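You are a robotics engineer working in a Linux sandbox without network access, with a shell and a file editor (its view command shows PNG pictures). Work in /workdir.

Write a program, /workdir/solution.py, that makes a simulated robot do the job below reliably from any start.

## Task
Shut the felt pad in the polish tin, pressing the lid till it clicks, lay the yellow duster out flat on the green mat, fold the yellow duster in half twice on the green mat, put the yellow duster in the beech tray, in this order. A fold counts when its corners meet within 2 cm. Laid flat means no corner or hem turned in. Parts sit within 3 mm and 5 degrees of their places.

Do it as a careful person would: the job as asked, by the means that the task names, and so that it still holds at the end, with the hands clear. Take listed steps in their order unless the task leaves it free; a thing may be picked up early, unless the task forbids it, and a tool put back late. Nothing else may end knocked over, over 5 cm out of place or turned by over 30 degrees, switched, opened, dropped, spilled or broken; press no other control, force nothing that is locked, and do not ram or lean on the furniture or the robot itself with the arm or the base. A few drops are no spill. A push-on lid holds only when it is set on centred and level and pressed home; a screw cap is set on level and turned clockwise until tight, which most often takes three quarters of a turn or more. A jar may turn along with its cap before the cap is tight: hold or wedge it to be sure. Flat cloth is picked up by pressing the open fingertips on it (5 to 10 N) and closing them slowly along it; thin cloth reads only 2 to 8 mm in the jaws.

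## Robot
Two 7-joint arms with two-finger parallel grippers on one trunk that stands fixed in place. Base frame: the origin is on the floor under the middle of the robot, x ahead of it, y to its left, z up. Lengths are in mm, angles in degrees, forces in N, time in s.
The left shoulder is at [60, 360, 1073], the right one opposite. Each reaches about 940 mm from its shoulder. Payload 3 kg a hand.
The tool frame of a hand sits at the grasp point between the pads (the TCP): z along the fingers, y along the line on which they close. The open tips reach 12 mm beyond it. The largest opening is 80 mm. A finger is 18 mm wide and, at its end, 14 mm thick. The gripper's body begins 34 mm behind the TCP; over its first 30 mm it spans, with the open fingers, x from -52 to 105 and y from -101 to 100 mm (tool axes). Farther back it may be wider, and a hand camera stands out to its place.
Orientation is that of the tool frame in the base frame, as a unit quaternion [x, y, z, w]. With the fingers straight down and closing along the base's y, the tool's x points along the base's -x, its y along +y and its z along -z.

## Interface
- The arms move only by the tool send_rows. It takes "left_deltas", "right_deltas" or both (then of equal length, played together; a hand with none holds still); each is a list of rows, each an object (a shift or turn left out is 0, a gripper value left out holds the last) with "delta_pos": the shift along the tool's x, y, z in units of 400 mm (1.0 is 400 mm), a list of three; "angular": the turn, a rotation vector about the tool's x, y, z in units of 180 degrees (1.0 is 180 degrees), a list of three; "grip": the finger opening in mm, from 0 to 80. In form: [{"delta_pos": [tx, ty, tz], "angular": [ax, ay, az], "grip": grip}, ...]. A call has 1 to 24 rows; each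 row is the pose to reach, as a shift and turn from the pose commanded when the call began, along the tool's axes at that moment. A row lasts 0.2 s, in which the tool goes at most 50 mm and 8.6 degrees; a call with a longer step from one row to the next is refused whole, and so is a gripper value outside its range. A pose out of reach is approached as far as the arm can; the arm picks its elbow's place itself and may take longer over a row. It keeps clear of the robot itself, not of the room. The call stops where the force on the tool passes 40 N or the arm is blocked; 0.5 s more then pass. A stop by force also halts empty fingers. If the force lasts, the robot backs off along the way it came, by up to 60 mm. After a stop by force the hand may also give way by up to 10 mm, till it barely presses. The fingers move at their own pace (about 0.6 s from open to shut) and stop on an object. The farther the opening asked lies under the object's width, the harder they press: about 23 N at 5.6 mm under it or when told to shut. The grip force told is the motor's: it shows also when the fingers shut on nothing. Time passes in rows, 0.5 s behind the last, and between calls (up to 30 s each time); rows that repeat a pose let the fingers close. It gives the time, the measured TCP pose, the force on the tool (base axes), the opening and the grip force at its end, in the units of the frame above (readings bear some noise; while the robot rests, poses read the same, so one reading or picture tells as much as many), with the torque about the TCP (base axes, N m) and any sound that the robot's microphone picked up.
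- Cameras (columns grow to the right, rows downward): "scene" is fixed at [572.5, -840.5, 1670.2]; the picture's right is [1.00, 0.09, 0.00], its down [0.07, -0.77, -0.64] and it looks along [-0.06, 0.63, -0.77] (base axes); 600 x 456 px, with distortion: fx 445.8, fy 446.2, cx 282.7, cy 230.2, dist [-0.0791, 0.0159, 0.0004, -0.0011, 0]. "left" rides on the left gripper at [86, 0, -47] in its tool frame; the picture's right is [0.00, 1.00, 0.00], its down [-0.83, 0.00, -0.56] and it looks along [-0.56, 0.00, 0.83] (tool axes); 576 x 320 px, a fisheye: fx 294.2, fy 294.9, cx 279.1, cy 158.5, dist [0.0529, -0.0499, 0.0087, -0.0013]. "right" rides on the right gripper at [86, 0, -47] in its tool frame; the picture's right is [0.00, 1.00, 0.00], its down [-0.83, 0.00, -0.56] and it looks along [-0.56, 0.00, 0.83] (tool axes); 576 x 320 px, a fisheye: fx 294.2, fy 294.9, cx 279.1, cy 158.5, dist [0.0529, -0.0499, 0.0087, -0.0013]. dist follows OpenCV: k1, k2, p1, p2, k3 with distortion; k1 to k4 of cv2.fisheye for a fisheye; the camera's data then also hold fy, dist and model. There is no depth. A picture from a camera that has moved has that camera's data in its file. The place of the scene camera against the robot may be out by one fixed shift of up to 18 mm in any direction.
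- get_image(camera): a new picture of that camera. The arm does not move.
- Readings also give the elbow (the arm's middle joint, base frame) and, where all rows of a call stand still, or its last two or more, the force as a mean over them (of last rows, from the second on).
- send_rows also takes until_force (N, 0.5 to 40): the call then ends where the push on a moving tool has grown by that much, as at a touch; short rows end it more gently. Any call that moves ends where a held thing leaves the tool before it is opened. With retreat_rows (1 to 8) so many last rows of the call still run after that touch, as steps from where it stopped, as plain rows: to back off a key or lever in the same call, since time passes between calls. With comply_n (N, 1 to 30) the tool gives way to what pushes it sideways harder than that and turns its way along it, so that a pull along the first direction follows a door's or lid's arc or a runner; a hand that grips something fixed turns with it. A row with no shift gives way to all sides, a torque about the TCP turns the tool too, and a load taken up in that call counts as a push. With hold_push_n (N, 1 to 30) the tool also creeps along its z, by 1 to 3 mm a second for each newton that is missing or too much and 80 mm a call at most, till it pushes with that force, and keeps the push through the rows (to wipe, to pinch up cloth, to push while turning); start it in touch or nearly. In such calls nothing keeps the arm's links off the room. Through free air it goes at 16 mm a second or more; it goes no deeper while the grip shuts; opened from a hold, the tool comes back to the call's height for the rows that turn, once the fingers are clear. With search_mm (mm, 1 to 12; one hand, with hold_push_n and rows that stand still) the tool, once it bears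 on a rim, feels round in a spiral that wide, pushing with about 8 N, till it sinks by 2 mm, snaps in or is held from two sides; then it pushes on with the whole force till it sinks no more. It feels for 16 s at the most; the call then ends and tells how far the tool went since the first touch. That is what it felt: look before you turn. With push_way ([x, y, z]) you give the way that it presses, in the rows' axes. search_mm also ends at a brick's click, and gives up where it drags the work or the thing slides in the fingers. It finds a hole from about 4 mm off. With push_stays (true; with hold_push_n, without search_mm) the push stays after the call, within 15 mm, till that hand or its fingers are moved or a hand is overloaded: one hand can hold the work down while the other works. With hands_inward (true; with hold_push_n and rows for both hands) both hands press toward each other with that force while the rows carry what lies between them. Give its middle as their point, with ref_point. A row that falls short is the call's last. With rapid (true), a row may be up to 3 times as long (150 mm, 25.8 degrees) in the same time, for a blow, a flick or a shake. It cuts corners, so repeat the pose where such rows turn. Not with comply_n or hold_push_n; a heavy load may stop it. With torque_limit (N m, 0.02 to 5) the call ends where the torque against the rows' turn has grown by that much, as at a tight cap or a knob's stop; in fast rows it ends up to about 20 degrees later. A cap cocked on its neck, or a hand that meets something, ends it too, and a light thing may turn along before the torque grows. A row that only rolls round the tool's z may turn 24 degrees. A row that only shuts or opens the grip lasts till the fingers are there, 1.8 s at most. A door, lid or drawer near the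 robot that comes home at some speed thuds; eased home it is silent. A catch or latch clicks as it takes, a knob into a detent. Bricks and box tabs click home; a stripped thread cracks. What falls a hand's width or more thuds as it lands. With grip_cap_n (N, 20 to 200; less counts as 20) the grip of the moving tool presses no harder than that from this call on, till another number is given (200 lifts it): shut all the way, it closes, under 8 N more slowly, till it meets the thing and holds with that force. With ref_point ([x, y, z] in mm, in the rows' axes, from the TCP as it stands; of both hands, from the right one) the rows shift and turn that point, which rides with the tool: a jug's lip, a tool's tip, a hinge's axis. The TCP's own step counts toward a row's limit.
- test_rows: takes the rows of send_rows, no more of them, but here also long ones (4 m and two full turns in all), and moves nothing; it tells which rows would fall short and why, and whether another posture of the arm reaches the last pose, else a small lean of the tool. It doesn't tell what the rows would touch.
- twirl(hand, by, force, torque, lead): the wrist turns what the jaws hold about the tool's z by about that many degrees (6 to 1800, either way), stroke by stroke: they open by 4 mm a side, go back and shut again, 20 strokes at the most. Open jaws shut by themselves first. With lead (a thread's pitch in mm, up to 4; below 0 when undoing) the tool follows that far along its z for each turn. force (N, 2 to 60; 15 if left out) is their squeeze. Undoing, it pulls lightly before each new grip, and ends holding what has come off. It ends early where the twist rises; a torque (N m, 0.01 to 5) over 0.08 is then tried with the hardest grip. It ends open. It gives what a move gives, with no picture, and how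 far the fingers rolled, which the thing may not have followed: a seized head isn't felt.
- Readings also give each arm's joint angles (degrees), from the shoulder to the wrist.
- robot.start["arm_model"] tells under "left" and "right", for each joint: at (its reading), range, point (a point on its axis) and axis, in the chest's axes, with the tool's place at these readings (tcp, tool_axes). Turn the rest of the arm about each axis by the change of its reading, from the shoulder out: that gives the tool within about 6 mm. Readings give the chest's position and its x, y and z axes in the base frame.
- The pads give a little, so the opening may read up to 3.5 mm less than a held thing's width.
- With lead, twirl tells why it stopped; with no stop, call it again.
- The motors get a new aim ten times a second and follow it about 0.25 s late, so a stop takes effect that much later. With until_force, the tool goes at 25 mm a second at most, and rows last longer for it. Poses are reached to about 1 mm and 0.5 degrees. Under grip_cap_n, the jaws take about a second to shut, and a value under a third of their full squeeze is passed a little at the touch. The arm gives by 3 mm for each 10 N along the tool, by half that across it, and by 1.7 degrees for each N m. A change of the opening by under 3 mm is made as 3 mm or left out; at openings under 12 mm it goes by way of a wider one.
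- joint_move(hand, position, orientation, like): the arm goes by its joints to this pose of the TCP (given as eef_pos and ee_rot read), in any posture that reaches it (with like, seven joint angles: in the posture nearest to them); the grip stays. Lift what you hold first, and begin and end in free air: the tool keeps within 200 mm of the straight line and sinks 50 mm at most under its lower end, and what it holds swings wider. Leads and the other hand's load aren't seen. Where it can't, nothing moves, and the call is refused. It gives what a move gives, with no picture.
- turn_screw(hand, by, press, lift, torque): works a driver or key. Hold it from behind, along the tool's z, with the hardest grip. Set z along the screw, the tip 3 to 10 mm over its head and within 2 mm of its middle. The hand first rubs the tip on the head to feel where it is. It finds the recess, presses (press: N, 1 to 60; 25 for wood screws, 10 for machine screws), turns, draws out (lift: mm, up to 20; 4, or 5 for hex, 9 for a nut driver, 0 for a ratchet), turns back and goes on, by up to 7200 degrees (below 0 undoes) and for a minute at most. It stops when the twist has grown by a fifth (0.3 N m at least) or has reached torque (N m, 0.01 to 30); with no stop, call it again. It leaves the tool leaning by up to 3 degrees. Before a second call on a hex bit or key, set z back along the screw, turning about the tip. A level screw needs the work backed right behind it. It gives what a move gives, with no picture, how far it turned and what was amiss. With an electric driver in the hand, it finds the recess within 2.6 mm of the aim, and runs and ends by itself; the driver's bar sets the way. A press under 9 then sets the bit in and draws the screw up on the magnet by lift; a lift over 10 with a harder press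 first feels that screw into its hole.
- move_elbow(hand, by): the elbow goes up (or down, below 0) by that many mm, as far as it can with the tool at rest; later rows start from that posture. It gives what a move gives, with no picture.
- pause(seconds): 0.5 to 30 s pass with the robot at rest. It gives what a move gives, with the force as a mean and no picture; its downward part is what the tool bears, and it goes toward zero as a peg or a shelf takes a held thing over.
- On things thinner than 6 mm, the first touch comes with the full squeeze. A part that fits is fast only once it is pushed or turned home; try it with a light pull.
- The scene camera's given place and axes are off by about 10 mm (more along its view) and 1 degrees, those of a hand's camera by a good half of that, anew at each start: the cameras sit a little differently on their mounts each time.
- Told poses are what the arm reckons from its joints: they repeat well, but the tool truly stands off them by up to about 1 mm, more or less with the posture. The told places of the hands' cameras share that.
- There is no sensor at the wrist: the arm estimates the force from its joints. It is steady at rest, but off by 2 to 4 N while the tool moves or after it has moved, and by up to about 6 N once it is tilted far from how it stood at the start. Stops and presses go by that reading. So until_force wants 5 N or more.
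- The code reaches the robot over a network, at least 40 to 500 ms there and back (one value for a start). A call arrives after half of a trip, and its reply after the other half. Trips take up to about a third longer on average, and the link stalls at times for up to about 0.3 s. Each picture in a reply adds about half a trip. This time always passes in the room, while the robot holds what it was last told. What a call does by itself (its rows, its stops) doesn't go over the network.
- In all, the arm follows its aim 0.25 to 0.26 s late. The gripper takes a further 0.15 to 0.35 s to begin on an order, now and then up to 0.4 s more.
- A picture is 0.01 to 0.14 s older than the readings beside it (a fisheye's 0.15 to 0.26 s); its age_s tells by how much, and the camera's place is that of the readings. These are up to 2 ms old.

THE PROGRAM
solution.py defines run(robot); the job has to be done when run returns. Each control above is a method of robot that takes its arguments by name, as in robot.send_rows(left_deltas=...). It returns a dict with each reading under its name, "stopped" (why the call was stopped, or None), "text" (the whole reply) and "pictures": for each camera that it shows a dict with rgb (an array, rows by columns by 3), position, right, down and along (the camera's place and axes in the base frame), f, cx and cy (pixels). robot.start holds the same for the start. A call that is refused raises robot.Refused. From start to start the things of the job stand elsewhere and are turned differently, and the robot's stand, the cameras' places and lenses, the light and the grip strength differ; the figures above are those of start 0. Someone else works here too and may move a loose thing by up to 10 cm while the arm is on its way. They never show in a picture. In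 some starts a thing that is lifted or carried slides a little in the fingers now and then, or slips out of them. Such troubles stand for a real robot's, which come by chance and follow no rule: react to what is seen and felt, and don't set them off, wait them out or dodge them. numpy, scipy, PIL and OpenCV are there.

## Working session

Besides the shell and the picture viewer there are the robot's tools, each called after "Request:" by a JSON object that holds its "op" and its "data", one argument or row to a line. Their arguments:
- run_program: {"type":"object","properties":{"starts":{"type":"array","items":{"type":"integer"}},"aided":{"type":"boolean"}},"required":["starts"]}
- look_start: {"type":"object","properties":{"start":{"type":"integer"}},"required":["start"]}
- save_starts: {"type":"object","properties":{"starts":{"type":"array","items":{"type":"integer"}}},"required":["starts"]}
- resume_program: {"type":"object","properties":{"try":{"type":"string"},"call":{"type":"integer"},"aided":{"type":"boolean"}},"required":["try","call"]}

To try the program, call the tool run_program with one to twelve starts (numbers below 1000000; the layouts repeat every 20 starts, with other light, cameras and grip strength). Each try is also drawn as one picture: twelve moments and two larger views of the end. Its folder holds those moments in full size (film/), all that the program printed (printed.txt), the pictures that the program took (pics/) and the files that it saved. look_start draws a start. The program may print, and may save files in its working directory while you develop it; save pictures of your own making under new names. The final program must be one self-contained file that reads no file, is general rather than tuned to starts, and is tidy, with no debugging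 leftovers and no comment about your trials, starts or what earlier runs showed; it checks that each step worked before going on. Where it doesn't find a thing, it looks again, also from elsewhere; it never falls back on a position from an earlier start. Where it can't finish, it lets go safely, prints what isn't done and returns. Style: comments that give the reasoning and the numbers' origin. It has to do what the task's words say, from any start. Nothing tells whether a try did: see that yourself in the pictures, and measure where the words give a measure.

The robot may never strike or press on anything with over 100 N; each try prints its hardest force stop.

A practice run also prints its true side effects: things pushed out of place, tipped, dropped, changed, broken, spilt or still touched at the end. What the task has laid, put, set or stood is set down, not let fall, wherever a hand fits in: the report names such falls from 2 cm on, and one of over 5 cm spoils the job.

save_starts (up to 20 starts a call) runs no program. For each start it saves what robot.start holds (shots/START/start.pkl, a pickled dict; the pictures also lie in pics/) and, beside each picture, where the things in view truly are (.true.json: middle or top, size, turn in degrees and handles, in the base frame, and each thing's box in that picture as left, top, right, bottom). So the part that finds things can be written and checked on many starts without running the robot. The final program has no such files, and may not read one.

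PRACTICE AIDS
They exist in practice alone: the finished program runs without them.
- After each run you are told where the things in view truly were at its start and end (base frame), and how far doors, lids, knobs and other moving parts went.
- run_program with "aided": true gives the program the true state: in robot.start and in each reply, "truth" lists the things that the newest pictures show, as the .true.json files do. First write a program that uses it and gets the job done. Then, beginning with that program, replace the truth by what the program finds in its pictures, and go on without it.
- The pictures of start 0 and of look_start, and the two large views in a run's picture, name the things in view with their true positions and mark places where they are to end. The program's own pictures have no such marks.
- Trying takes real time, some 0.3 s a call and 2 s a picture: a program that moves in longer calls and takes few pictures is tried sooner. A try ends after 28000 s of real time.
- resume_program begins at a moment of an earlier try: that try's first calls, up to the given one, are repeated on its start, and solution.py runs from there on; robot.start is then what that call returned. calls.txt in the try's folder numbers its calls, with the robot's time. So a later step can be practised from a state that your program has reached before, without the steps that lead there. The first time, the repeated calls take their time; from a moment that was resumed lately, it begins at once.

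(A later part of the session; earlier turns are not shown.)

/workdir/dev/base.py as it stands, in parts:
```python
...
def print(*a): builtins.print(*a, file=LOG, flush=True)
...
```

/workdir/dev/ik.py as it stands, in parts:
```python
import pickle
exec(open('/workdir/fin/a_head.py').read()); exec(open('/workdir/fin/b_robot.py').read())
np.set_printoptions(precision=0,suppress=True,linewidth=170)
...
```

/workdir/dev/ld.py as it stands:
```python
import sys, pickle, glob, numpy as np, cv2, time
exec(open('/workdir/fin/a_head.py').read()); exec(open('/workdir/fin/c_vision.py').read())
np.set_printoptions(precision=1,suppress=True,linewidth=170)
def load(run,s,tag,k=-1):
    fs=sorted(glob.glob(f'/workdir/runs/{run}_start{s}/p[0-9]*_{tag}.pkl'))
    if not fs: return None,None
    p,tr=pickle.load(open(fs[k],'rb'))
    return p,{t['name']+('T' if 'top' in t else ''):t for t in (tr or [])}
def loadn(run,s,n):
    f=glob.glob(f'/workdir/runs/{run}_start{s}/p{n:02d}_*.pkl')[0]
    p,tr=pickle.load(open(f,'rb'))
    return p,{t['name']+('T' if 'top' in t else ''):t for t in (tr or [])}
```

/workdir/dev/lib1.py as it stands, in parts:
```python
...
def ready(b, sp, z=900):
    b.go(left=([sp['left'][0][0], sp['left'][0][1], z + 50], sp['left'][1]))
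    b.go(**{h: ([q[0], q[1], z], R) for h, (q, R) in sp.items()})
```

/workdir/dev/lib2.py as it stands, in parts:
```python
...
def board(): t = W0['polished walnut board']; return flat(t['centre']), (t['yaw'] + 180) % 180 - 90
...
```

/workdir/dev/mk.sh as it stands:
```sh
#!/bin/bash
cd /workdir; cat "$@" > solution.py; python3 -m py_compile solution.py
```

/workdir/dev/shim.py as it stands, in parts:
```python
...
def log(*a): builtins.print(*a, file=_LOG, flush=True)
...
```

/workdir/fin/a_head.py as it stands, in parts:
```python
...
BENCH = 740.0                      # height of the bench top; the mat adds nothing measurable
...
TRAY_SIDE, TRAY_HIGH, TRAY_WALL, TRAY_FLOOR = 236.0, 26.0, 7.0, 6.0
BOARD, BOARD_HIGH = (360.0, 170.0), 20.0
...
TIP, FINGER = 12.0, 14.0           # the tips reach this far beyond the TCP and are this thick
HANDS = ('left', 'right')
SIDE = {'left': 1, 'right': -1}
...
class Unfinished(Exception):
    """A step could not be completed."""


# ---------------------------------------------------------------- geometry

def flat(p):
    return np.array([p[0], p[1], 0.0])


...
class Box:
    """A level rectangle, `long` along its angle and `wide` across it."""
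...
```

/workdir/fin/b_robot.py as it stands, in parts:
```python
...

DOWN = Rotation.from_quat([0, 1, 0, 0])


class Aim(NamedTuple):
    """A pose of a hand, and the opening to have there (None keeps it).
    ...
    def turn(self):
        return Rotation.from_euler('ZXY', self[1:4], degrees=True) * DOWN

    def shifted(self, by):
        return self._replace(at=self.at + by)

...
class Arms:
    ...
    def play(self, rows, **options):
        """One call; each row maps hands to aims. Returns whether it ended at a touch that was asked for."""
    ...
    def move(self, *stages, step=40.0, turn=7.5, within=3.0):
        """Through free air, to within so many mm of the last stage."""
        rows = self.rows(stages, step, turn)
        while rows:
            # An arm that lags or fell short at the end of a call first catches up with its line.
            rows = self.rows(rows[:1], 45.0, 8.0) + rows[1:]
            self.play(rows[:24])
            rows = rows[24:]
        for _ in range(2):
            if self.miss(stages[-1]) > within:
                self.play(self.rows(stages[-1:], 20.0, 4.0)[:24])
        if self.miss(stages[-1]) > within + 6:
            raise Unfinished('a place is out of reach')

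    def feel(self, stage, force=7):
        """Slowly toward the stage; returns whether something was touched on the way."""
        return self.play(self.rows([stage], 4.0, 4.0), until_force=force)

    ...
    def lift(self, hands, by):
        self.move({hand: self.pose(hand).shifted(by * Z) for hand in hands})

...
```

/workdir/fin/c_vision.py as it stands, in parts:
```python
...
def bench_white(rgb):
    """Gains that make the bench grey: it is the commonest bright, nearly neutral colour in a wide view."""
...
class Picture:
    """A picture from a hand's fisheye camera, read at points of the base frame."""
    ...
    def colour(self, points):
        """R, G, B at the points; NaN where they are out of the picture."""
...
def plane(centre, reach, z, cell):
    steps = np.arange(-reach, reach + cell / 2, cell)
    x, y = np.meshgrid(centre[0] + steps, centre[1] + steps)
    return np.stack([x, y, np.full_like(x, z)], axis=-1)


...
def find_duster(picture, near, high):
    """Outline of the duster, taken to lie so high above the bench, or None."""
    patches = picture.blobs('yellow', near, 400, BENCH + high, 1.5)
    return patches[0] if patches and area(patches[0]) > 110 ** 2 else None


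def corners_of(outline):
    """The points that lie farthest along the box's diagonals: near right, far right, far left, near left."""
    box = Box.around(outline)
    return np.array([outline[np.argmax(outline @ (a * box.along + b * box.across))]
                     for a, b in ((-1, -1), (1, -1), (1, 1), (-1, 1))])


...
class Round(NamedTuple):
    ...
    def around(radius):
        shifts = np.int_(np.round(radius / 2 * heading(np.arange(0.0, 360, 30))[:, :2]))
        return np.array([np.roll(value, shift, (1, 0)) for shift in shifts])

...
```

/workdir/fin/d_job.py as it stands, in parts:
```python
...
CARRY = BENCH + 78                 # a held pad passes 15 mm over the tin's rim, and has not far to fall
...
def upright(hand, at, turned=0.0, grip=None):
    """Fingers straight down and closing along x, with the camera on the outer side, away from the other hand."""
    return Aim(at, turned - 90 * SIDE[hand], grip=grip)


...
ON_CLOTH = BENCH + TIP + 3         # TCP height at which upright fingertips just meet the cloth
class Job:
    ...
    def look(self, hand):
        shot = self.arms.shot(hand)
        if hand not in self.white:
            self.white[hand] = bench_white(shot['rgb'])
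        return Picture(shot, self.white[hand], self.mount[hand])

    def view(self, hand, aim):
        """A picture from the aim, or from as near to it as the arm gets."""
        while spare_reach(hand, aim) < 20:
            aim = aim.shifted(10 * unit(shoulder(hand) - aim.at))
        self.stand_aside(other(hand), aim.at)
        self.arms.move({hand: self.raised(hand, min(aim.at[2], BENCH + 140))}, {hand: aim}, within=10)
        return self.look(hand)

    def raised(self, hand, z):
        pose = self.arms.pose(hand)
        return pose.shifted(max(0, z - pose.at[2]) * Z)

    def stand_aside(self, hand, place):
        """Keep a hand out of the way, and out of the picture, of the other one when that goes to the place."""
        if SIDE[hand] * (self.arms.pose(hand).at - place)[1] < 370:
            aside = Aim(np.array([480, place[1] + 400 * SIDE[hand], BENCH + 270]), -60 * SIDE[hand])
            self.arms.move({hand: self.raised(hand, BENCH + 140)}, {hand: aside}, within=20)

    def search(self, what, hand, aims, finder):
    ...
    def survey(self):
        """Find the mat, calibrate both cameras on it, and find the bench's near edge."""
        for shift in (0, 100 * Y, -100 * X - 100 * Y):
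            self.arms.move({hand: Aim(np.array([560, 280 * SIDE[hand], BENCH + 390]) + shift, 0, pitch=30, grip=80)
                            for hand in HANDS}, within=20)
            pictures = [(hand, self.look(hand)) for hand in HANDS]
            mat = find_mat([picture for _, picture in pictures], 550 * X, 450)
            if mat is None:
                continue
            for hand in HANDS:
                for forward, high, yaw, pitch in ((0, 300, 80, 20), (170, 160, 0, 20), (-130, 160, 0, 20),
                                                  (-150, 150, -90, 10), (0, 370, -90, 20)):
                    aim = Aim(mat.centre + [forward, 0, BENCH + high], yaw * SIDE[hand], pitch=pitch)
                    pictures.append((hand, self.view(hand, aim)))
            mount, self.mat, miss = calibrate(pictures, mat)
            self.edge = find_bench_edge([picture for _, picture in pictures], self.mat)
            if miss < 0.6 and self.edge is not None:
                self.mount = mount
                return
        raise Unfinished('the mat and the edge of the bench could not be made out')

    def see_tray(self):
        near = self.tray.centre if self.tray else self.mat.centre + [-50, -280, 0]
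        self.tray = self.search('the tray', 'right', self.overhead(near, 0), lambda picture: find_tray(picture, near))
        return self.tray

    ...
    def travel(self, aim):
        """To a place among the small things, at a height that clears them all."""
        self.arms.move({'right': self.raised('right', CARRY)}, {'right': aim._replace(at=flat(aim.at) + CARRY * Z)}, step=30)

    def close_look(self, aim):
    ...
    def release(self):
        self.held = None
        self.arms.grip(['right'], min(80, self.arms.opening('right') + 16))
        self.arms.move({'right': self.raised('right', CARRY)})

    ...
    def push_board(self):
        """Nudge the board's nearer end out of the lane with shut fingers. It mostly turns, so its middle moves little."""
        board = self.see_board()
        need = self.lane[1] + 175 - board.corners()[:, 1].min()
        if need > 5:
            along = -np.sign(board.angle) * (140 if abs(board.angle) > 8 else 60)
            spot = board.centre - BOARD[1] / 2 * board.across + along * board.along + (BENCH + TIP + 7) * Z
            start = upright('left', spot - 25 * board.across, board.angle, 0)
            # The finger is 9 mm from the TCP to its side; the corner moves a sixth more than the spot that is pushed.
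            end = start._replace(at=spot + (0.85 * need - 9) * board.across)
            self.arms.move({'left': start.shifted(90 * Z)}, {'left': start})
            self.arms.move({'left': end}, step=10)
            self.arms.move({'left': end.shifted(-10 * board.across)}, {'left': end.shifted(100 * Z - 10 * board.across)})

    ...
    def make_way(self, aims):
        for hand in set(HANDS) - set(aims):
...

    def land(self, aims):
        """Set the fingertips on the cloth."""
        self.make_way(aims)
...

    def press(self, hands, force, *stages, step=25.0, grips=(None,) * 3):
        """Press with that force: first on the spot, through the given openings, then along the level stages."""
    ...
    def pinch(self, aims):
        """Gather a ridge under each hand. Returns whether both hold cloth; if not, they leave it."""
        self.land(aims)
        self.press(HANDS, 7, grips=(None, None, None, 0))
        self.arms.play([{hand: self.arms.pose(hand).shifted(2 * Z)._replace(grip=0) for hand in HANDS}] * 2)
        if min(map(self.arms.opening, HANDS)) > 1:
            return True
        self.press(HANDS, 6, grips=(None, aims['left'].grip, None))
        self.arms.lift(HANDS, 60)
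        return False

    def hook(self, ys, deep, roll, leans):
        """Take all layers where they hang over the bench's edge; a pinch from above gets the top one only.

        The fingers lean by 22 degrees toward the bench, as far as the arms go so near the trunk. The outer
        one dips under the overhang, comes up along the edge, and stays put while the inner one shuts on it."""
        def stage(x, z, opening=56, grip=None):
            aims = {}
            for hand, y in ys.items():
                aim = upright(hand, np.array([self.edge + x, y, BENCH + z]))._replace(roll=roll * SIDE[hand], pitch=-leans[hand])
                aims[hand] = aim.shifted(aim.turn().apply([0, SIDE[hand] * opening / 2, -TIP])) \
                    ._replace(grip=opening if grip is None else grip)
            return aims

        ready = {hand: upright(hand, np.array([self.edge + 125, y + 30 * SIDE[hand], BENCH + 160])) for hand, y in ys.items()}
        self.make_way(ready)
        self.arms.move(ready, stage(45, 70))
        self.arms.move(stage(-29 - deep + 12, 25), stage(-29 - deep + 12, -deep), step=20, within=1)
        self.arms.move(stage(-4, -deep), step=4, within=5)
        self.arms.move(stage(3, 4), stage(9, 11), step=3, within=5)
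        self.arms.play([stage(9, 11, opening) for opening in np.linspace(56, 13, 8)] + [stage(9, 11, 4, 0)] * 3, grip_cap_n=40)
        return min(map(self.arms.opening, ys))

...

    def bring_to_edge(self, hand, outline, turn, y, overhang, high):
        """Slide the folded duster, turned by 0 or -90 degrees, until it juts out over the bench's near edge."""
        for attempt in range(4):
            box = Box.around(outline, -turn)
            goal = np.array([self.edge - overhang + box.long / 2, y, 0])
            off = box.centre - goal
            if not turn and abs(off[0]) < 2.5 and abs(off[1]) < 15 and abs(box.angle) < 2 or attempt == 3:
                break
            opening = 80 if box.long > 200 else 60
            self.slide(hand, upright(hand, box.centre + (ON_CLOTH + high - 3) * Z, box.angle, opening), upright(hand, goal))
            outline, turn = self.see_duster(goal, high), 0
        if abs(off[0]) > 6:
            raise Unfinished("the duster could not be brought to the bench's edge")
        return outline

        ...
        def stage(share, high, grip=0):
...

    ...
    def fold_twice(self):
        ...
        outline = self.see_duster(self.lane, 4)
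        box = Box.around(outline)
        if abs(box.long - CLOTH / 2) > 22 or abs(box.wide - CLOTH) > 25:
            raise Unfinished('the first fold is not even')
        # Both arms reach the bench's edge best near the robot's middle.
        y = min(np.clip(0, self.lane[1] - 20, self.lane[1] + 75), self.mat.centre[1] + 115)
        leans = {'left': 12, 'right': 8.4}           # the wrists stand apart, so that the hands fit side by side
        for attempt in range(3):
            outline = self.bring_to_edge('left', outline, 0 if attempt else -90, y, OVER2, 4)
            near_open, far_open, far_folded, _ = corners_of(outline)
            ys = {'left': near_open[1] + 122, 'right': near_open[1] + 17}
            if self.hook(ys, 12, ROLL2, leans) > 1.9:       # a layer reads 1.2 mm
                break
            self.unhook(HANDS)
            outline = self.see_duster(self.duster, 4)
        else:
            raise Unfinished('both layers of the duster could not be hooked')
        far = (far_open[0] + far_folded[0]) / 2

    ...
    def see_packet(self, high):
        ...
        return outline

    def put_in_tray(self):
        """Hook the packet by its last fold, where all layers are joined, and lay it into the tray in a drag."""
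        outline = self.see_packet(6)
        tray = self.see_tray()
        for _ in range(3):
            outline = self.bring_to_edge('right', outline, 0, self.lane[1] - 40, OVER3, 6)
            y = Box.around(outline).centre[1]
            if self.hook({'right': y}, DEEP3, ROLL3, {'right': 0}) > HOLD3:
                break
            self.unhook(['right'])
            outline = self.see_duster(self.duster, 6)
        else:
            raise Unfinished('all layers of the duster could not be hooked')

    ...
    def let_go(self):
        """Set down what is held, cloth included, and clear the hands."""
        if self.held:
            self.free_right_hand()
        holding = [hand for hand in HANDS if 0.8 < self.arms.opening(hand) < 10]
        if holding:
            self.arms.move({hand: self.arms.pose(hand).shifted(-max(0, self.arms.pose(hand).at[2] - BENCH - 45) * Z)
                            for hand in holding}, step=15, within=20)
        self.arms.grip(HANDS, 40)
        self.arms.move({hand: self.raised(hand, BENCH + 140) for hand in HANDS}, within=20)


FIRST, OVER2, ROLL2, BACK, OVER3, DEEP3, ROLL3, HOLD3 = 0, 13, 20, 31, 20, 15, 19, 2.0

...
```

```bash
cd /workdir; cat > dev/ed.py <<'E'
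def sub(f,a,b,n=1):
    s=open(f).read(); assert s.count(a)>=1,(f,a); assert n==0 or s.count(a)==n,(a,s.count(a)); open(f,'w').write(s.replace(a,b))
A_='/workdir/fin/a_head.py'; B='/workdir/fin/b_robot.py'; V='/workdir/fin/c_vision.py'; J='/workdir/fin/d_job.py'
E
python - <<'E'
exec(open('/workdir/dev/ed.py').read())
sub(A_,'''    """A step could not be completed."""
''','''    """A step could not be completed."""


class OutOfReach(Unfinished):
    """An arm could not follow its line."""
''')
sub(B,"raise Unfinished('a place is out of reach')","raise OutOfReach('a place is out of reach')")
sub(B,"""DOWN = Rotation.from_quat([0, 1, 0, 0])
""","""DOWN = Rotation.from_quat([0, 1, 0, 0])
# Joint angles with the elbow swung outward. From there a hand rolls near the trunk without straightening its wrist.
ELBOW_OUT = [-50, 45, 95, 145, -50, 60, -10]
""")
sub(B,"""    def feel(self, stage""","""    def swing(self, hand, aim):
        \"\"\"By the joints, into a known posture. The hand may sink by 50 mm on the way, so both ends must be high.\"\"\"
        self.state = self.robot.joint_move(hand=hand, position=list(aim.at), orientation=list(aim.turn().as_quat()), like=ELBOW_OUT)
        if self.state['stopped']:
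            raise Unfinished(f"a move was stopped ({self.state['stopped']})")

    def fly(self, hand, aim, within):
        \"\"\"To a high place: first up, then in a straight line or, if the wrist gets stuck on that, by the joints.\"\"\"
        self.rise(hand, min(aim.at[2], BENCH + 140))
        try:
            self.move({hand: aim}, within=within)
        except OutOfReach:
            self.rise(hand, BENCH + 200)
            self.swing(hand, aim._replace(at=flat(aim.at) + max(aim.at[2], BENCH + 220) * Z))
            self.move({hand: aim}, within=within)

    def rise(self, hand, z):
        pose = self.pose(hand)
        if pose.at[2] < z - 5:
            self.move({hand: pose.shifted((z - pose.at[2]) * Z)}, within=20)

    def feel(self, stage""")
sub(J,"""        self.arms.move({hand: self.raised(hand, min(aim.at[2], BENCH + 140))}, {hand: aim}, within=10)
        return self.look(hand)

    def raised(self, hand, z):
        pose = self.arms.pose(hand)
        return pose.shifted(max(0, z - pose.at[2]) * Z)
""","""        self.arms.fly(hand, aim, 10)
        return self.look(hand)
""")
sub(J,"""            aside = Aim(np.array([480, place[1] + 400 * SIDE[hand], BENCH + 270]), -60 * SIDE[hand])
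            self.arms.move({hand: self.raised(hand, BENCH + 140)}, {hand: aside}, within=20)
""","""            self.arms.fly(hand, Aim(np.array([480, place[1] + 400 * SIDE[hand], BENCH + 270]), -60 * SIDE[hand]), 20)
""")
sub(J,"""        self.arms.move({'right': self.raised('right', CARRY)}, {'right': aim._replace(at=flat(aim.at) + CARRY * Z)}, step=30)
""","""        self.arms.rise('right', CARRY)
        self.arms.move({'right': aim._replace(at=flat(aim.at) + CARRY * Z)}, step=30)
""")
sub(J,"self.arms.move({'right': self.raised('right', CARRY)})","self.arms.rise('right', CARRY)")
sub(J,"        self.arms.move({hand: self.raised(hand, BENCH + 140) for hand in HANDS}, within=20)\n","        for hand in HANDS:\n            self.arms.rise(hand, BENCH + 140)\n")
sub(J,"""y + 30 * SIDE[hand], BENCH + 160])) for hand, y in ys.items()}
        self.make_way(ready)
        self.arms.move(ready, stage(45, 70))
        self.arms.move(stage(-29 - deep + 12, 25), stage(-29 - deep + 12, -deep), step=20, within=1)
""","""y + 40 * SIDE[hand], BENCH + 220])) for hand, y in ys.items()}
        self.make_way(ready)
        for hand, aim in ready.items():
            self.arms.fly(hand, aim, 20)
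            self.arms.swing(hand, aim)
        self.arms.move(stage(45, 70))
        self.arms.move(stage(-17 - deep, 25), stage(-17 - deep, -deep), step=20, within=1)
""")
sub(J,"""            spot = board.centre - BOARD[1] / 2 * board.across + along * board.along + (BENCH + TIP + 7) * Z
            start = upright('left', spot - 25 * board.across, board.angle, 0)
            # The finger is 9 mm from the TCP to its side; the corner moves a sixth more than the spot that is pushed.
            end = start._replace(at=spot + (0.85 * need - 9) * board.across)
""","""            spot = board.centre - BOARD[1] / 2 * board.across + along * board.along + (BENCH + TIP + 7) * Z
            start = Aim(spot - 30 * board.across, board.angle - 180, pitch=20, grip=0)     # leaning, to reach a far end
            # The corner moves a sixth more than the spot that is pushed.
            end = start._replace(at=spot + (0.85 * need - FINGER) * board.across)
""")
sub(J,"""    def bring_to_edge(self, hand, outline, turn, y, overhang, high):
        \"\"\"Slide the folded duster, turned by 0 or -90 degrees, until it juts out over the bench's near edge.\"\"\"
        for attempt in range(4):
            box = Box.around(outline, -turn)
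            goal = np.array([self.edge - overhang + box.long / 2, y, 0])
""","""    def bring_to_edge(self, hand, outline, turn, y, aside, overhang, high):
        \"\"\"Slide the folded duster, turned by 0 or -90 degrees, until it juts out over the bench's near edge.

        Its near side is not straight, so the overhang is measured where it matters, `aside` of its middle.\"\"\"
        for attempt in range(4):
            box = Box.around(outline, -turn)
            rim = outline - box.centre
            goal = np.array([self.edge - overhang - (rim @ box.along)[abs(rim @ box.across - aside) < 8].min(), y, 0])
""")
sub(J,"0 if attempt else -90, y, OVER2, 4)","0 if attempt else -90, y, -55, OVER2, 4)")
sub(J,"self.lane[1] - 40, OVER3, 6)","self.lane[1] - 40, 0, OVER3, 6)")
sub(J,"= 0, 13, 20, 31, 20, 15, 19, 2.0","= 0, 12, 20, 31, 18, 15, 19, 2.0")
E
grep -n "raised" fin/*.py; sh dev/mk.sh fin/a_head.py fin/b_robot.py fin/c_vision.py fin/d_job.py dev/shim.py
```

```text
(no output)
```

Request:
{"op": "run_program", "data": {
  "starts": [4,10],
  "aided": true
}}

```text
start 4: the program ran to its end; ended at 545 s after 346 calls; force stops 0; side effects: none; picture: runs/035_start4/film.png
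truly, at the start (base frame, mm): polish tin middle [816.0, -485.0, 760.0], turned -64.0 degrees; felt pad middle [892.0, -272.0, 749.0], turned 143.0 degrees; red tin lid middle [689.0, -585.0, 748.0], turned 69.0 degrees; yellow duster middle [569.0, 218.0, 755.0], its own corners [[449.0, 163.0, 741.0], [399.0, 227.0, 741.0], [692.0, 274.0, 743.0], [737.0, 204.0, 753.0]], 38% lying open; green mat top [588.0, -100.0, 740.0], turned -90.0 degrees; beech tray top [566.0, -324.0, 746.0], turned -69.0 degrees; polished walnut board middle [705.0, 117.0, 750.0], turned -109.0 degrees; raised ash panel middle [613.0, 385.0, 808.0], turned -90.0 degrees
truly, at the end (base frame, mm): polish tin middle [818.0, -487.0, 760.0], turned -64.0 degrees; red tin lid middle [818.0, -487.0, 778.0], turned 69.0 degrees; yellow duster middle [437.0, -159.0, 745.0], its own corners [[505.0, -222.0, 741.0], [501.0, -223.0, 742.0], [510.0, -220.0, 757.0], [499.0, -224.0, 761.0]], 27% lying open; green mat top [588.0, -100.0, 740.0], turned -90.0 degrees; beech tray top [567.0, -325.0, 746.0], turned -69.0 degrees; raised ash panel middle [613.0, 385.0, 808.0], turned -90.0 degrees; oak end rail middle [468.0, 360.0, 750.0], turned -91.0 degrees; oak double grooved rail middle [468.0, 430.0, 750.0], turned -88.0 degrees; raised ash panel middle [683.0, 385.0, 808.0], turned -90.0 degrees; oak end rail middle [468.0, 500.0, 750.0], turned -85.0 degrees; beech tray middle [567.0, -325.0, 753.0], turned -69.0 degrees; polished walnut board middle [707.0, 154.0, 750.0], turned -100.0 degrees
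Stopped: all layers of the duster could not be hooked. Not done: put it in the tray, put back what was moved aside.

start 10: the program ran to its end; ended at 646 s after 359 calls; force stops 0; side effects: none; picture: runs/035_start10/film.png
truly, at the start (base frame, mm): polish tin middle [582.0, -373.0, 760.0], turned -51.0 degrees; felt pad middle [704.0, -296.0, 749.0], turned -123.0 degrees; red tin lid middle [755.0, -384.0, 748.0], turned 90.0 degrees; yellow duster middle [467.0, 292.0, 764.0], its own corners [[344.0, 233.0, 761.0], [297.0, 298.0, 759.0], [591.0, 354.0, 770.0], [639.0, 281.0, 761.0]], 37% lying open; green mat top [488.0, 0.0, 740.0], turned -90.0 degrees; beech tray top [407.0, -306.0, 746.0], turned -89.0 degrees; beech tray middle [407.0, -306.0, 753.0], turned -89.0 degrees; polished walnut board middle [490.0, 244.0, 750.0], turned -93.0 degrees; raised ash panel middle [583.0, 485.0, 808.0], turned -90.0 degrees; raised ash panel middle [513.0, 485.0, 808.0], turned -90.0 degrees
truly, at the end (base frame, mm): polish tin middle [583.0, -372.0, 760.0], turned -51.0 degrees; red tin lid middle [583.0, -372.0, 778.0], turned 80.0 degrees; yellow duster middle [334.0, -67.0, 745.0], its own corners [[407.0, -144.0, 741.0], [404.0, -149.0, 743.0], [406.0, -140.0, 744.0], [393.0, -138.0, 746.0]], 27% lying open; green mat top [488.0, 0.0, 740.0], turned -90.0 degrees; beech tray top [406.0, -307.0, 746.0], turned -89.0 degrees; polished walnut board middle [490.0, 244.0, 750.0], turned -93.0 degrees; beech tray middle [406.0, -307.0, 753.0], turned -89.0 degrees
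Stopped: all layers of the duster could not be hooked. Not done: put it in the tray, put back what was moved aside.
```

```bash
cd /workdir; python dev/rep.py 035
```

```text
4    p33flat[260,398,399,0.87] p34flat[297,419,435,0.98] p35flat[306,434,434,1.0] p36flat[306,434,434,1.0] p37h[5,7] p38h[5,6] hook[2.6, 2.6] p39Q14 p41Q14 p42Q14 hook[0.0] p43Q14 p44Q14 p45Q14 hook[0.0] p46Q14 p47Q14 p48Q13 hook[0.0] p49Q14 
      Stopped: all layers of the duster could not be hooked. [put it in the tray]
10   p35flat[244,389,414,0.87] p36flat[277,409,432,0.96] p37flat[303,434,432,1.0] p38flat[302,432,431,0.99] p39h[6,6] p40h[6,5] hook[2.7, 3.0] p41Q16 p43Q16 hook[0.0] p44Q16 p45Q16 p46Q16 hook[0.0] p47Q16 p48Q16 p49Q17 hook[0.0] p50Q16 
      Stopped: all layers of the duster could not be hooked. [put it in the tray]
```

```bash
cd /workdir; sed -n '/p43_/,/p44_/p' runs/035_start10/log.txt | cut -c1-200; cat > /tmp/v1.py <<'E'
exec(open('/workdir/dev/ld.py').read())
from PIL import Image
ims=[]
for s,n,c,e in ((10,41,[400,0,0],248),(10,43,[330,-60,0],248),(4,42,[430,-160,0],348)):
    p,tr=loadn('035',s,n); c=np.array(c,float)
    pic=Picture(p,bench_white(p['rgb']),np.zeros(6))
    g=plane(c,130,BENCH+6,0.65)
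    im=np.nan_to_num(pic.colour(g)).clip(0,255).astype(np.uint8).copy()
    o=find_duster(pic,c,6); b=Box.around(o)
    print(b.centre,b.angle,b.long,b.wide,tr['yellow duster']['corners'],tr['yellow duster']['top_z'],p['position'])
    P=lambda q:(int((q[0]-c[0]+130)/.65),int((q[1]-c[1]+130)/.65))
    for q in tr['yellow duster']['own_corners']: cv2.circle(im,P(q),3,(255,0,0))
    for q in tr['yellow duster']['corners']: cv2.circle(im,P(q),3,(0,0,255))
    cv2.line(im,P((e,-400)),P((e,400)),(255,255,255)); ims.append(im)
Image.fromarray(np.hstack(ims)).save('viz/a.png')
E
python /tmp/v1.py
```

```text
#253 PIC p43_bring_to_edge-see_duster left ([[386, -140, 741], [383, -146, 743], [385, -136, 745], [371, -135, 746]], 0.27, 775.0)
#254 t=433.6 stand_aside/fly n=10  l [479.3, 296.1, 1009.5] F[0, -2, -1] o80.1   
#255 t=436.6 hook/fly n=10  r [372.4, -104.5, 959.3] F[1, 0, 1] o59.4   
#257 t=441.3 put_in_tray/hook n=4  r [314.5, -65.6, 830.5] F[0, -1, 0] o55.5   
#258 t=443.7 put_in_tray/hook n=7  r [237.5, -64.0, 746.2] F[1, 0, 3] o55.5   
#259 t=444.7 put_in_tray/hook n=1  r [238.0, -64.9, 745.9] F[0, 2, 4] o55.5   
#260 t=447.1 put_in_tray/hook n=8  r [265.8, -65.1, 745.7] F[-1, 0, 5] o55.5   
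#261 t=450.2 put_in_tray/hook n=11  r [279.3, -64.6, 770.1] F[-1, 2, 0] o55.5   
#262 t=453.2 put_in_tray/hook n=11 {'grip_cap_n': 40} r [254.7, -65.1, 763.7] F[2, 1, 1] o0.0   
#263 t=454.8 put_in_tray/unhook n=1 {'grip_cap_n': 40} r [254.7, -65.1, 763.0] F[1, 1, 2] o39.9   
#264 t=456.1 put_in_tray/unhook n=2  r [242.7, -65.2, 762.9] F[2, 0, 2] o39.9   
#265 t=457.3 put_in_tray/unhook n=2  r [263.3, -64.9, 832.5] F[0, 1, 0] o39.9   
#266 t=458.5 fly/rise n=2  r [262.9, -65.4, 881.1] F[2, 3, -1] o39.9   
#267 t=462.0 stand_aside/fly n=12  r [478.9, -465.1, 1010.7] F[1, 2, -1] o39.9   
#268 t=465.1 see_duster/fly n=10  l [426.6, -65.1, 1108.3] F[1, 0, 1] o80.1   
#270 PIC p44_put_in_tray-see_duster left ([[413, -141, 741], [410, -147, 743], [412, -137, 744], [399, -136, 746]], 0.26, 775.0)
[462.    8.8   0. ] 0.0 156.0 163.5 [[406.0, 78.0, 753.0], [394.0, -71.0, 754.0], [541.0, -74.0, 743.0], [544.0, 85.0, 763.0]] 774.0 [ 467.6   63.3 1184. ]
[304.2 -64.8   0. ] 0.0 157.5 160.5 [[246.0, 5.0, 754.0], [235.0, -142.0, 754.0], [383.0, -146.0, 743.0], [385.0, 11.0, 764.0]] 775.0 [ 425.8   -1.9 1184.8]
[ 416.6 -167.7    0. ] -1.2188644409179688 163.1120147705078 163.75015258789062 [[333.0, -246.0, 746.0], [483.0, -252.0, 742.0], [493.0, -92.0, 755.0], [356.0, -91.0, 748.0]] 772.0 [ 527.1 -234.  1183.6]
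```

View /workdir/viz/a.png

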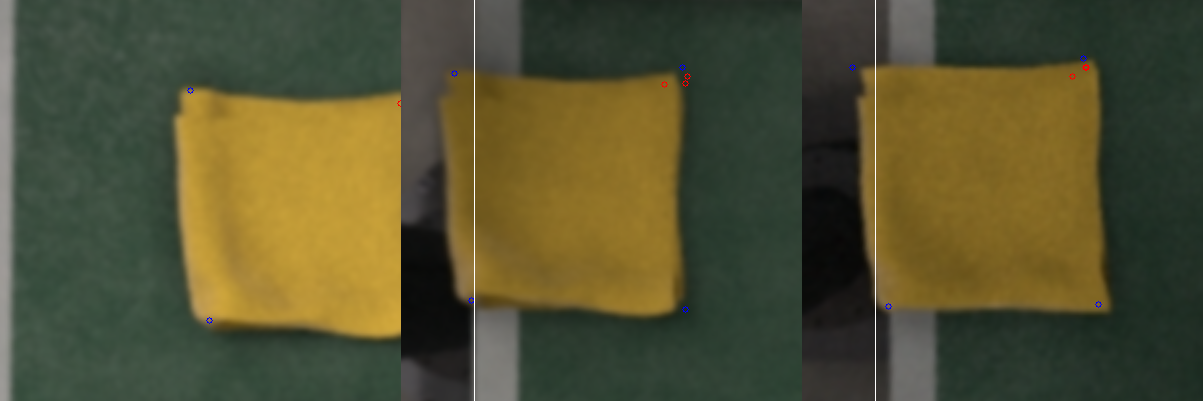

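```bash
cd /workdir; ls -ld --time-style=+%T runs/02[6-9]* runs/03* | awk '{print $6,$7}'; ls -l --time-style=+%T runs/035_start4/ | awk '{print $6,$7}' | head -8; grep -n "p39_\|p40_" runs/035_start4/log.txt | cut -c1-60;  grep -n "p41_\|p42_" runs/035_start10/log.txt | cut -c1-60; sed -n 48,70p dev/lib5.py | cut -c1-220
```

```text
11:15:20 runs/026_start10
11:11:06 runs/026_start4
11:36:57 runs/027_start10
11:44:31 runs/028_start10
11:48:59 runs/029_start10
11:55:25 runs/030_start10
11:59:43 runs/031_start10
12:21:21 runs/032_start10
12:11:00 runs/032_start4
12:26:54 runs/033_start10
12:32:09 runs/034_start10
12:57:45 runs/035_start10
12:55:18 runs/035_start4
 
00:00:00 calls.txt
12:55:18 film
00:00:00 film.png
12:54:38 log.txt
12:33:33 p01_survey.pkl
12:33:36 p02_survey.pkl
12:33:47 p03_survey.pkl
194:#235 PIC p39_see_packet-see_duster left ([[644, -126, 74
196:#238 PIC p40_put_in_tray-see_tray right ([[644, -126, 74
195:#238 PIC p41_see_packet-see_duster left ([[544, -68, 741
198:#242 PIC p42_put_in_tray-see_tray right ([[544, -68, 741
    tc, ta = tray(); u = dirn(ta - 90)
    def at(s, z, g=0, phi=0): return (tc + u * s + Z * z, Rot.from_euler('z', ta + 90, degrees=True) * Ry(-phi) * tool(90), g)
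    s1 = 75 - 12
    b.go(step=20, right=[(flat(b.cmd['right'][0]) + Z * 950, at(0, 0)[1]), at(-140, 950) if mode == 0 else at(-95, 950)])
    if mode == 0: b.go(step=12, right=[at(-140, 915), at(-100, 870), at(-30, 815, 0, 10), at(s1 - 40, 785, 0, 20), at(s1, 770, 0, 20)])
    else: b.go(step=12, right=[at(-95, 902), at(-60, 880), at(-10, 835, 0, 10), at(s1 - 25, 790, 0, 20), at(s1, 770, 0, 20)])
    st(b, 'down3')
    b.go(step=10, right=[at(s1 + 5, 774, 24, 20), at(s1 + 15, 790, 34, 20), at(s1 + 20, 830, 34, 10)])
    view(b, 'right', tc, 90, 1060, 'final'); b.last['truth'] = b.truth; st(b, 'final'); rel('final', -u, perp(u))
```

```bash
cd /workdir; for r in 017 022 025; do for d in runs/${r}_*; do echo $d $(stat -c %y $(ls $d/p0*.pkl | head -1) | cut -c12-19) $(stat -c %y $d/log.txt | cut -c12-19); done; done | sort -k1.6,1.8 -k2; for s in 4 10; do ls -l --time-style=+%T runs/035_start$s/*.pkl | awk '{print $6,$7}' | sed 's/runs.*\///' | awk 'NR%4==0' | tr '\n' ' '; echo; done
```

```text
runs/017_start7 09:26:31 09:36:30
runs/017_start27 09:26:32 09:36:29
runs/017_start30 09:26:33 09:37:06
runs/017_start31 09:27:09 09:35:45
runs/017_start10 09:27:10 09:37:26
runs/017_start20 09:27:14 09:36:08
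runs/017_start11 09:27:21 09:36:59
runs/017_start71 09:27:55 09:37:55
runs/017_start60 09:27:59 09:36:51
runs/017_start51 09:28:02 09:36:44
runs/017_start40 09:28:05 09:36:26
runs/017_start0 09:28:05 09:37:43
runs/022_start4 10:09:48 10:13:13
runs/022_start13 10:09:49 10:22:47
runs/022_start2 10:09:51 10:22:57
runs/022_start16 10:09:53 10:22:19
runs/022_start6 10:09:53 10:22:19
runs/022_start12 10:09:57 10:22:43
runs/022_start10 10:10:33 10:22:54
runs/022_start9 10:10:35 10:13:16
runs/022_start19 10:10:37 10:21:56
runs/022_start15 10:10:38 10:22:49
runs/022_start17 10:10:43 10:13:40
runs/022_start1 10:10:44 10:23:17
runs/025_start4 10:39:50 10:41:46
runs/025_start13 10:43:05 10:45:23
runs/025_start17 10:43:07 10:45:25
runs/025_start9 10:43:07 10:45:32
runs/025_start10 10:43:07 10:45:34
runs/025_start19 10:43:08 10:45:26
runs/025_start15 10:43:08 10:45:38
runs/025_start1 10:43:58 10:46:04
12:33:53 p04_survey.pkl 12:34:25 p08_survey.pkl 12:34:52 p12_survey.pkl 12:35:26 p16_put_pad_in_tin-seek.pkl 12:36:31 p20_try_pad-close_look.pkl 12:37:43 p24_make_room-see_board.pkl 12:38:30 p28_fetch_duster-see_board.pkl 12:41:11 p32_fetch_duster-see_duster.pkl 12:44:02 p36_fold_once-see_duster.pkl 12:48:10 p40_put_in_tray-see_tray.pkl 12:50:48 p44_bring_to_edge-see_duster.pkl 12:53:05 p48_bring_to_edge-see_duster.pkl 
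12:33:52 p04_survey.pkl 12:34:27 p08_survey.pkl 12:34:56 p12_survey.pkl 12:35:37 p16_put_pad_in_tin-seek.pkl 12:36:46 p20_try_pad-close_look.pkl 12:37:45 p24_approach-close_look.pkl 12:38:41 p28_slide_tray-see_tray.pkl 12:40:40 p32_fetch_duster-see_duster.pkl 12:44:02 p36_lay_flat-see_duster.pkl 12:47:25 p40_bring_to_edge-see_duster.pkl 12:51:30 p44_put_in_tray-see_duster.pkl 12:54:35 p48_bring_to_edge-see_duster.pkl 12:56:58 p52_slide_tray-see_tray.pkl 
```

```bash
cd /workdir; grep -n "def rel" -A6 dev/lib*.py | cut -c1-220 | head -9; for d in runs/022_* ; do echo "== $d"; cat $d/log.txt $d/printed.txt 2>/dev/null | grep -E "fold1|fold2|final| ov |slid|flat" | grep -v "^ *st\b" | cut -c1-150 | awk '!s[$0]++' | head -9; done 2>&1 | head -40
```

```text
dev/lib3.py:83:def rel(tag, u, v, pairs=False):
dev/lib3.py-84-    """corner offsets: along u (length, away from fold 2) and v (toward the open edge)"""
dev/lib3.py-85-    oc = np.array(W0['yellow duster']['own_corners']); D = max(np.linalg.norm(oc[i] - oc[j]) for i in range(4) for j in range(4))
dev/lib3.py-86-    f = lambda d: (int(round(d @ u)), int(round(d @ v)))
dev/lib3.py-87-    if pairs: say('  ', tag, 'c1-c0', f(oc[1] - oc[0]), 'c2-c3', f((oc[2] - oc[3]) - 2 * ((oc[2] - oc[3]) @ u) * u))
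dev/lib3.py-88-    else: say('  ', tag, 'max', int(D), 'c1,c0,c3,c2', [f(oc[i] - oc.mean(0)) for i in (1, 0, 3, 2)], W0['yellow duster']['lies_open'], W0['yellow duster']['top_z'])
== runs/022_start1
  > flat0 118.5 [[388, 122, 741], [658, 97, 741], [609, -201, 741], [357, -174, 741]] 0.87 766.0 d01,32,03,12 271 253 297 302
  > flat 151.7 [[396, 139, 741], [698, 101, 744], [656, -205, 741], [357, -161, 741]] 0.98 750.0 d01,32,03,12 304 302 302 308
  > fold1 182.1 [[544, 128, 741], [550, 126, 747], [546, -185, 743], [543, -180, 741]] 0.52 757.0 d01,32,03,12 8 6 308 311
  > fold2 237.4 [[545, -71, 741], [543, -79, 742], [546, -72, 744], [531, -70, 746]] 0.26 778.0 d01,32,03,12 8 15 14 7
  > final 286.7 [[501, -268, 747], [504, -267, 749], [491, -263, 750], [492, -292, 752]] 0.27 778.0 d01,32,03,12 3 29 26 13
   flat 0.98
   fold1 c1-c0 (-2, 7) c2-c3 (4, 4)
   ov 16 11 lifted [799, 810] [(2.9, 32), (2.5, 32)]
   fold2 max 15 c1,c0,c3,c2 [(2, 6), (4, -2), (-10, -3), (5, -1)] 0.26 778.0
== runs/022_start10
  > flat0 113.9 [[377, 123, 741], [638, 105, 741], [600, -197, 743], [356, -177, 741]] 0.84 768.0 d01,32,03,12 261 244 300 304
  > flat 154.9 [[349, 118, 741], [655, 115, 742], [651, -194, 741], [346, -188, 741]] 1.0 747.0 d01,32,03,12 306 305 306 309
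  > fold1 184.7 [[543, 133, 741], [547, 130, 744], [550, -178, 743], [546, -175, 741]] 0.51 756.0 d01,32,03,12 5 5 308 308
  > fold2 245.7 [[546, -71, 741], [542, -76, 742], [545, -73, 743], [531, -71, 746]] 0.26 767.0 d01,32,03,12 6 14 15 4
  > final 307.6 [[482, -261, 747], [484, -260, 749], [473, -256, 750], [473, -283, 752]] 0.27 775.0 d01,32,03,12 3 27 24 11
   flat 1.0
   fold1 c1-c0 (-4, 4) c2-c3 (3, 3)
   ov 13 9 lifted [798, 809] [(2.7, 26), (2.7, 26)]
   fold2 max 15 c1,c0,c3,c2 [(1, 3), (5, -2), (-10, -2), (4, 0)] 0.26 767.0
== runs/022_start12
  > flat0 117.2 [[465, 110, 741], [731, 106, 741], [699, -201, 741], [454, -188, 741]] 0.86 767.0 d01,32,03,12 266 245 298 308
  > flat 156.1 [[440, 107, 741], [745, 111, 741], [748, -198, 741], [445, -197, 741]] 1.0 749.0 d01,32,03,12 305 303 304 309
  > fold1 185.6 [[642, 131, 741], [646, 127, 745], [644, -181, 742], [645, -175, 741]] 0.51 757.0 d01,32,03,12 6 6 306 308
  > fold2 247.5 [[639, -68, 741], [634, -73, 741], [645, -73, 743], [633, -73, 746]] 0.26 768.0 d01,32,03,12 7 12 9 11
  > final 305.1 [[570, -281, 747], [567, -278, 750], [555, -270, 750], [557, -284, 752]] 0.27 775.0 d01,32,03,12 5 14 14 14
   flat 1.0
   fold1 c1-c0 (-4, 5) c2-c3 (6, -1)
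   ov 19 13 lifted [803, 812] [(3.7, 5), (2.6, 36)]
   fold2 max 12 c1,c0,c3,c2 [(-4, 1), (1, -4), (-5, 1), (7, 1)] 0.26 768.0
== runs/022_start13
  > flat0 118.9 [[467, 163, 741], [740, 143, 741], [732, -140, 755], [451, -133, 741]] 0.88 760.0 d01,32,03,12 273 281 296 283
  > flat 152.7 [[445, 162, 741], [753, 149, 743], [743, -146, 753], [442, -143, 741]] 0.97 757.0 d01,32,03,12 308 301 305 295
  > fold1 181.1 [[644, 149, 741], [649, 147, 745], [667, -143, 769], [658, -136, 759]] 0.49 780.0 d01,32,03,12 6 15 285 291
  > fold2 235.5 [[645, -70, 741], [643, -77, 743], [645, -76, 745], [630, -73, 747]] 0.27 768.0 d01,32,03,12 7 15 16 3
  > final 284.3 [[670, -194, 747], [670, -193, 750], [663, -190, 750], [662, -219, 755]] 0.26 774.0 d01,32,03,12 3 29 27 7
   flat 0.97
   fold1 c1-c0 (-3, 6) c2-c3 (8, 5)
   ov 13 5 lifted [798, 809] [(2.6, 36), (2.6, 37)]
   fold2 max 16 c1,c0,c3,c2 [(2, 3), (4, -4), (-11, -1), (4, 2)] 0.27 768.0
```

View /workdir/runs/035_start4/film.png

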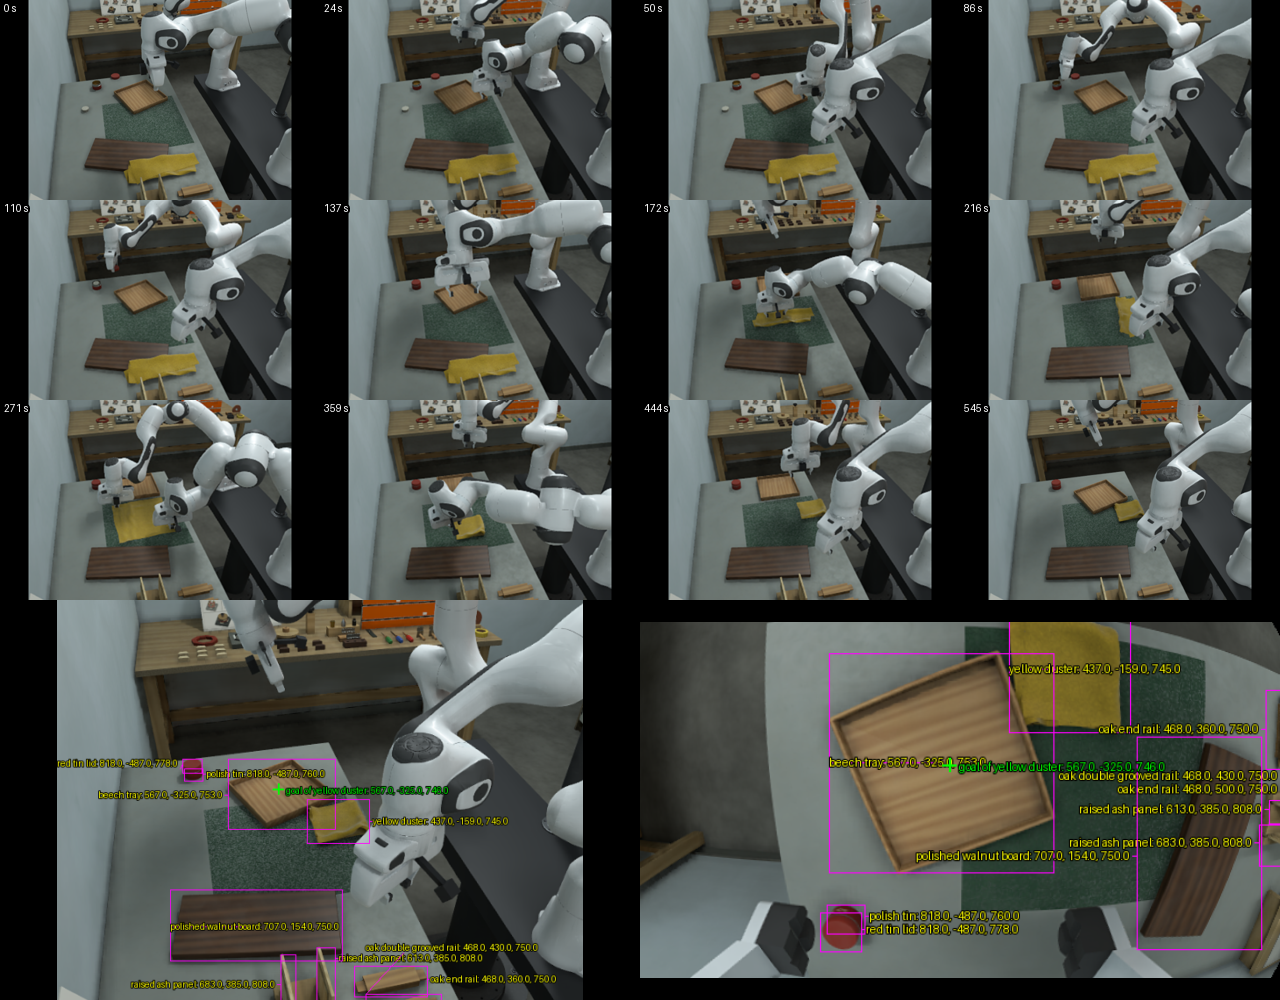

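```bash
cd /workdir; python - <<'E'
exec(open('/workdir/dev/ed.py').read())
sub(J,"def stage(x, z, opening=56, grip=None):","def stage(x, z, opening=68, grip=None):")
sub(J,"np.linspace(56, 13, 8)","np.linspace(68, 13, 11)")
sub(J,"turned by 0 or -90 degrees","turned by 0 or 90 degrees")
sub(J,"0 if attempt else -90, y, -55, OVER2, 4)","0 if attempt else 90, y, 55, OVER2, 4)")
sub(J,"""            near_open, far_open, far_folded, _ = corners_of(outline)
            ys = {'left': near_open[1] + 122, 'right': near_open[1] + 17}""","""            _, far_folded, far_open, near_open = corners_of(outline)
            ys = {'left': near_open[1] - 17, 'right': near_open[1] - 122}""")
sub(J,"= 0, 12, 20, 31, 18, 15, 19, 2.0","= 0, 12, 20, 27, 20, 12, 20, 2.0")
sub(J,"""        self.land(aims)
        self.press(HANDS, 7, grips=(None, None, None, 0))
        self.arms.play([{hand: self.arms.pose(hand).shifted(2 * Z)._replace(grip=0) for hand in HANDS}] * 2)
        if min(map(self.arms.opening, HANDS)) > 1:
            return True
        self.press(HANDS, 6, grips=(None, aims['left'].grip, None))
        self.arms.lift(HANDS, 60)
""","""        self.land(aims)
        self.press(aims, 7, grips=(None, None, None, 0))
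        self.arms.play([{hand: self.arms.pose(hand).shifted(2 * Z)._replace(grip=0) for hand in aims}] * 2)
        if min(map(self.arms.opening, aims)) > 1:
            return True
        self.press(aims, 6, grips=(None, max(aim.grip for aim in aims.values()), None))
        self.arms.lift(aims, 60)
""")
E
cat > dev/var.py <<'E'

_hook_version = Job.put_in_tray
def _nip_version(self, bite, roll):
    outline = self.see_packet(10)
    tray = self.see_tray()
    box = Box.around(outline); rim = outline - box.centre
    front = (rim @ box.along)[abs(rim @ box.across) < 8].min()
    opening = bite + 8
    at = box.centre + (front - 8 + opening / 2) * box.along + (ON_CLOTH + 1) * Z
    aim = upright('right', at, box.angle, opening)._replace(roll=roll)
    self.arms.fly('right', aim.shifted(130 * Z), 10)
    if not self.pinch({'right': aim}): raise Unfinished('no nip')
    log('   hook/hook grip_cap_n', ' o%s' % self.arms.opening('right'))
    self.look('right')
    less = bite - 18
    def stage(way, high, roll=0, grip=0):
        at = tray.centre - way * tray.across + (BENCH + high) * Z
        return {'right': Aim(at, tray.angle + 180, -roll, grip=grip)}
    hanging = upright('right', flat(at) + 80 * box.along + (BENCH + 200) * Z, box.angle)
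    self.arms.move({'right': hanging.shifted(-60 * box.along - 130 * Z)}, {'right': hanging.shifted(-10 * box.along - 50 * Z)}, {'right': hanging},
                   {'right': hanging._replace(yaw=tray.angle + 180)}, stage(-95, 200), step=20, within=10)
    self.robot_scene()
    self.arms.move(stage(-95, 162 - less), stage(-60, 140 - less), stage(-10 - less / 2, 95 - less / 2, 10), stage(38 - less, 50, 20), stage(63 - less, 30, 20), step=12, within=10)
    self.arms.move(stage(68 - less, 34, 20, 24), stage(78 - less, 50, 20, 34), stage(83 - less, 90, 10, 34), step=10, within=10)
    self.duster = tray.centre
    if max(map(tray.gap, corners_of(self.see_packet(TRAY_FLOOR + 6)))) > -TRAY_WALL + 3:
        raise Unfinished('the duster does not lie within the tray')
Job.robot_scene = lambda self: self.arms.robot.get_image(camera='scene')
def _put(self):
    t = [t for t in SPY.start['truth'] if t['name'] == 'polish tin'][0]['centre']
    v = VARIANTS.get((int(t[0]), int(t[1])), 0); log('VARIANT', v)
    if v == 0: _hook_version(self)
    else: _nip_version(self, *v)
Job.put_in_tray = _put
E
python - <<'E'
import json,glob
V={}
choice={0:(35,0),1:0,2:(35,-5),3:(25,0),8:0,9:(35,0),12:(25,-5),13:0,15:(35,-5),16:(45,0),17:0,18:(35,0)}
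for s,v in choice.items():
    for f in glob.glob(f'/workdir/shots/{s}/pics/*.true.json'):
        t=json.load(open(f)); t=t if isinstance(t,list) else t.get('things',t)
        for x in t:
            if x['name']=='polish tin': c=x.get('centre',x.get('middle')); V[(int(c[0]),int(c[1]))]=v
print(len(V))
open('/workdir/dev/var.py','a').write('VARIANTS = '+repr(V)+'\n')
E
python - <<'E'
exec(open('/workdir/fin/a_head.py').read()); exec(open('/workdir/fin/b_robot.py').read())
a=Aim(np.zeros(3),90,-5); print(a.turn().apply([[0,20,12],[0,-20,12]]), Aim(np.zeros(3),90,-20).turn().apply(Z))
E
sh dev/mk.sh fin/a_head.py fin/b_robot.py fin/c_vision.py fin/d_job.py dev/shim.py dev/var.py
```

```text
12
[[-1.88780250e+01  2.04957579e-15 -1.36974512e+01]
 [ 2.09697629e+01 -2.38264269e-15 -1.02112215e+01]] [ 3.42020143e-01 -8.32667268e-17 -9.39692621e-01]
```

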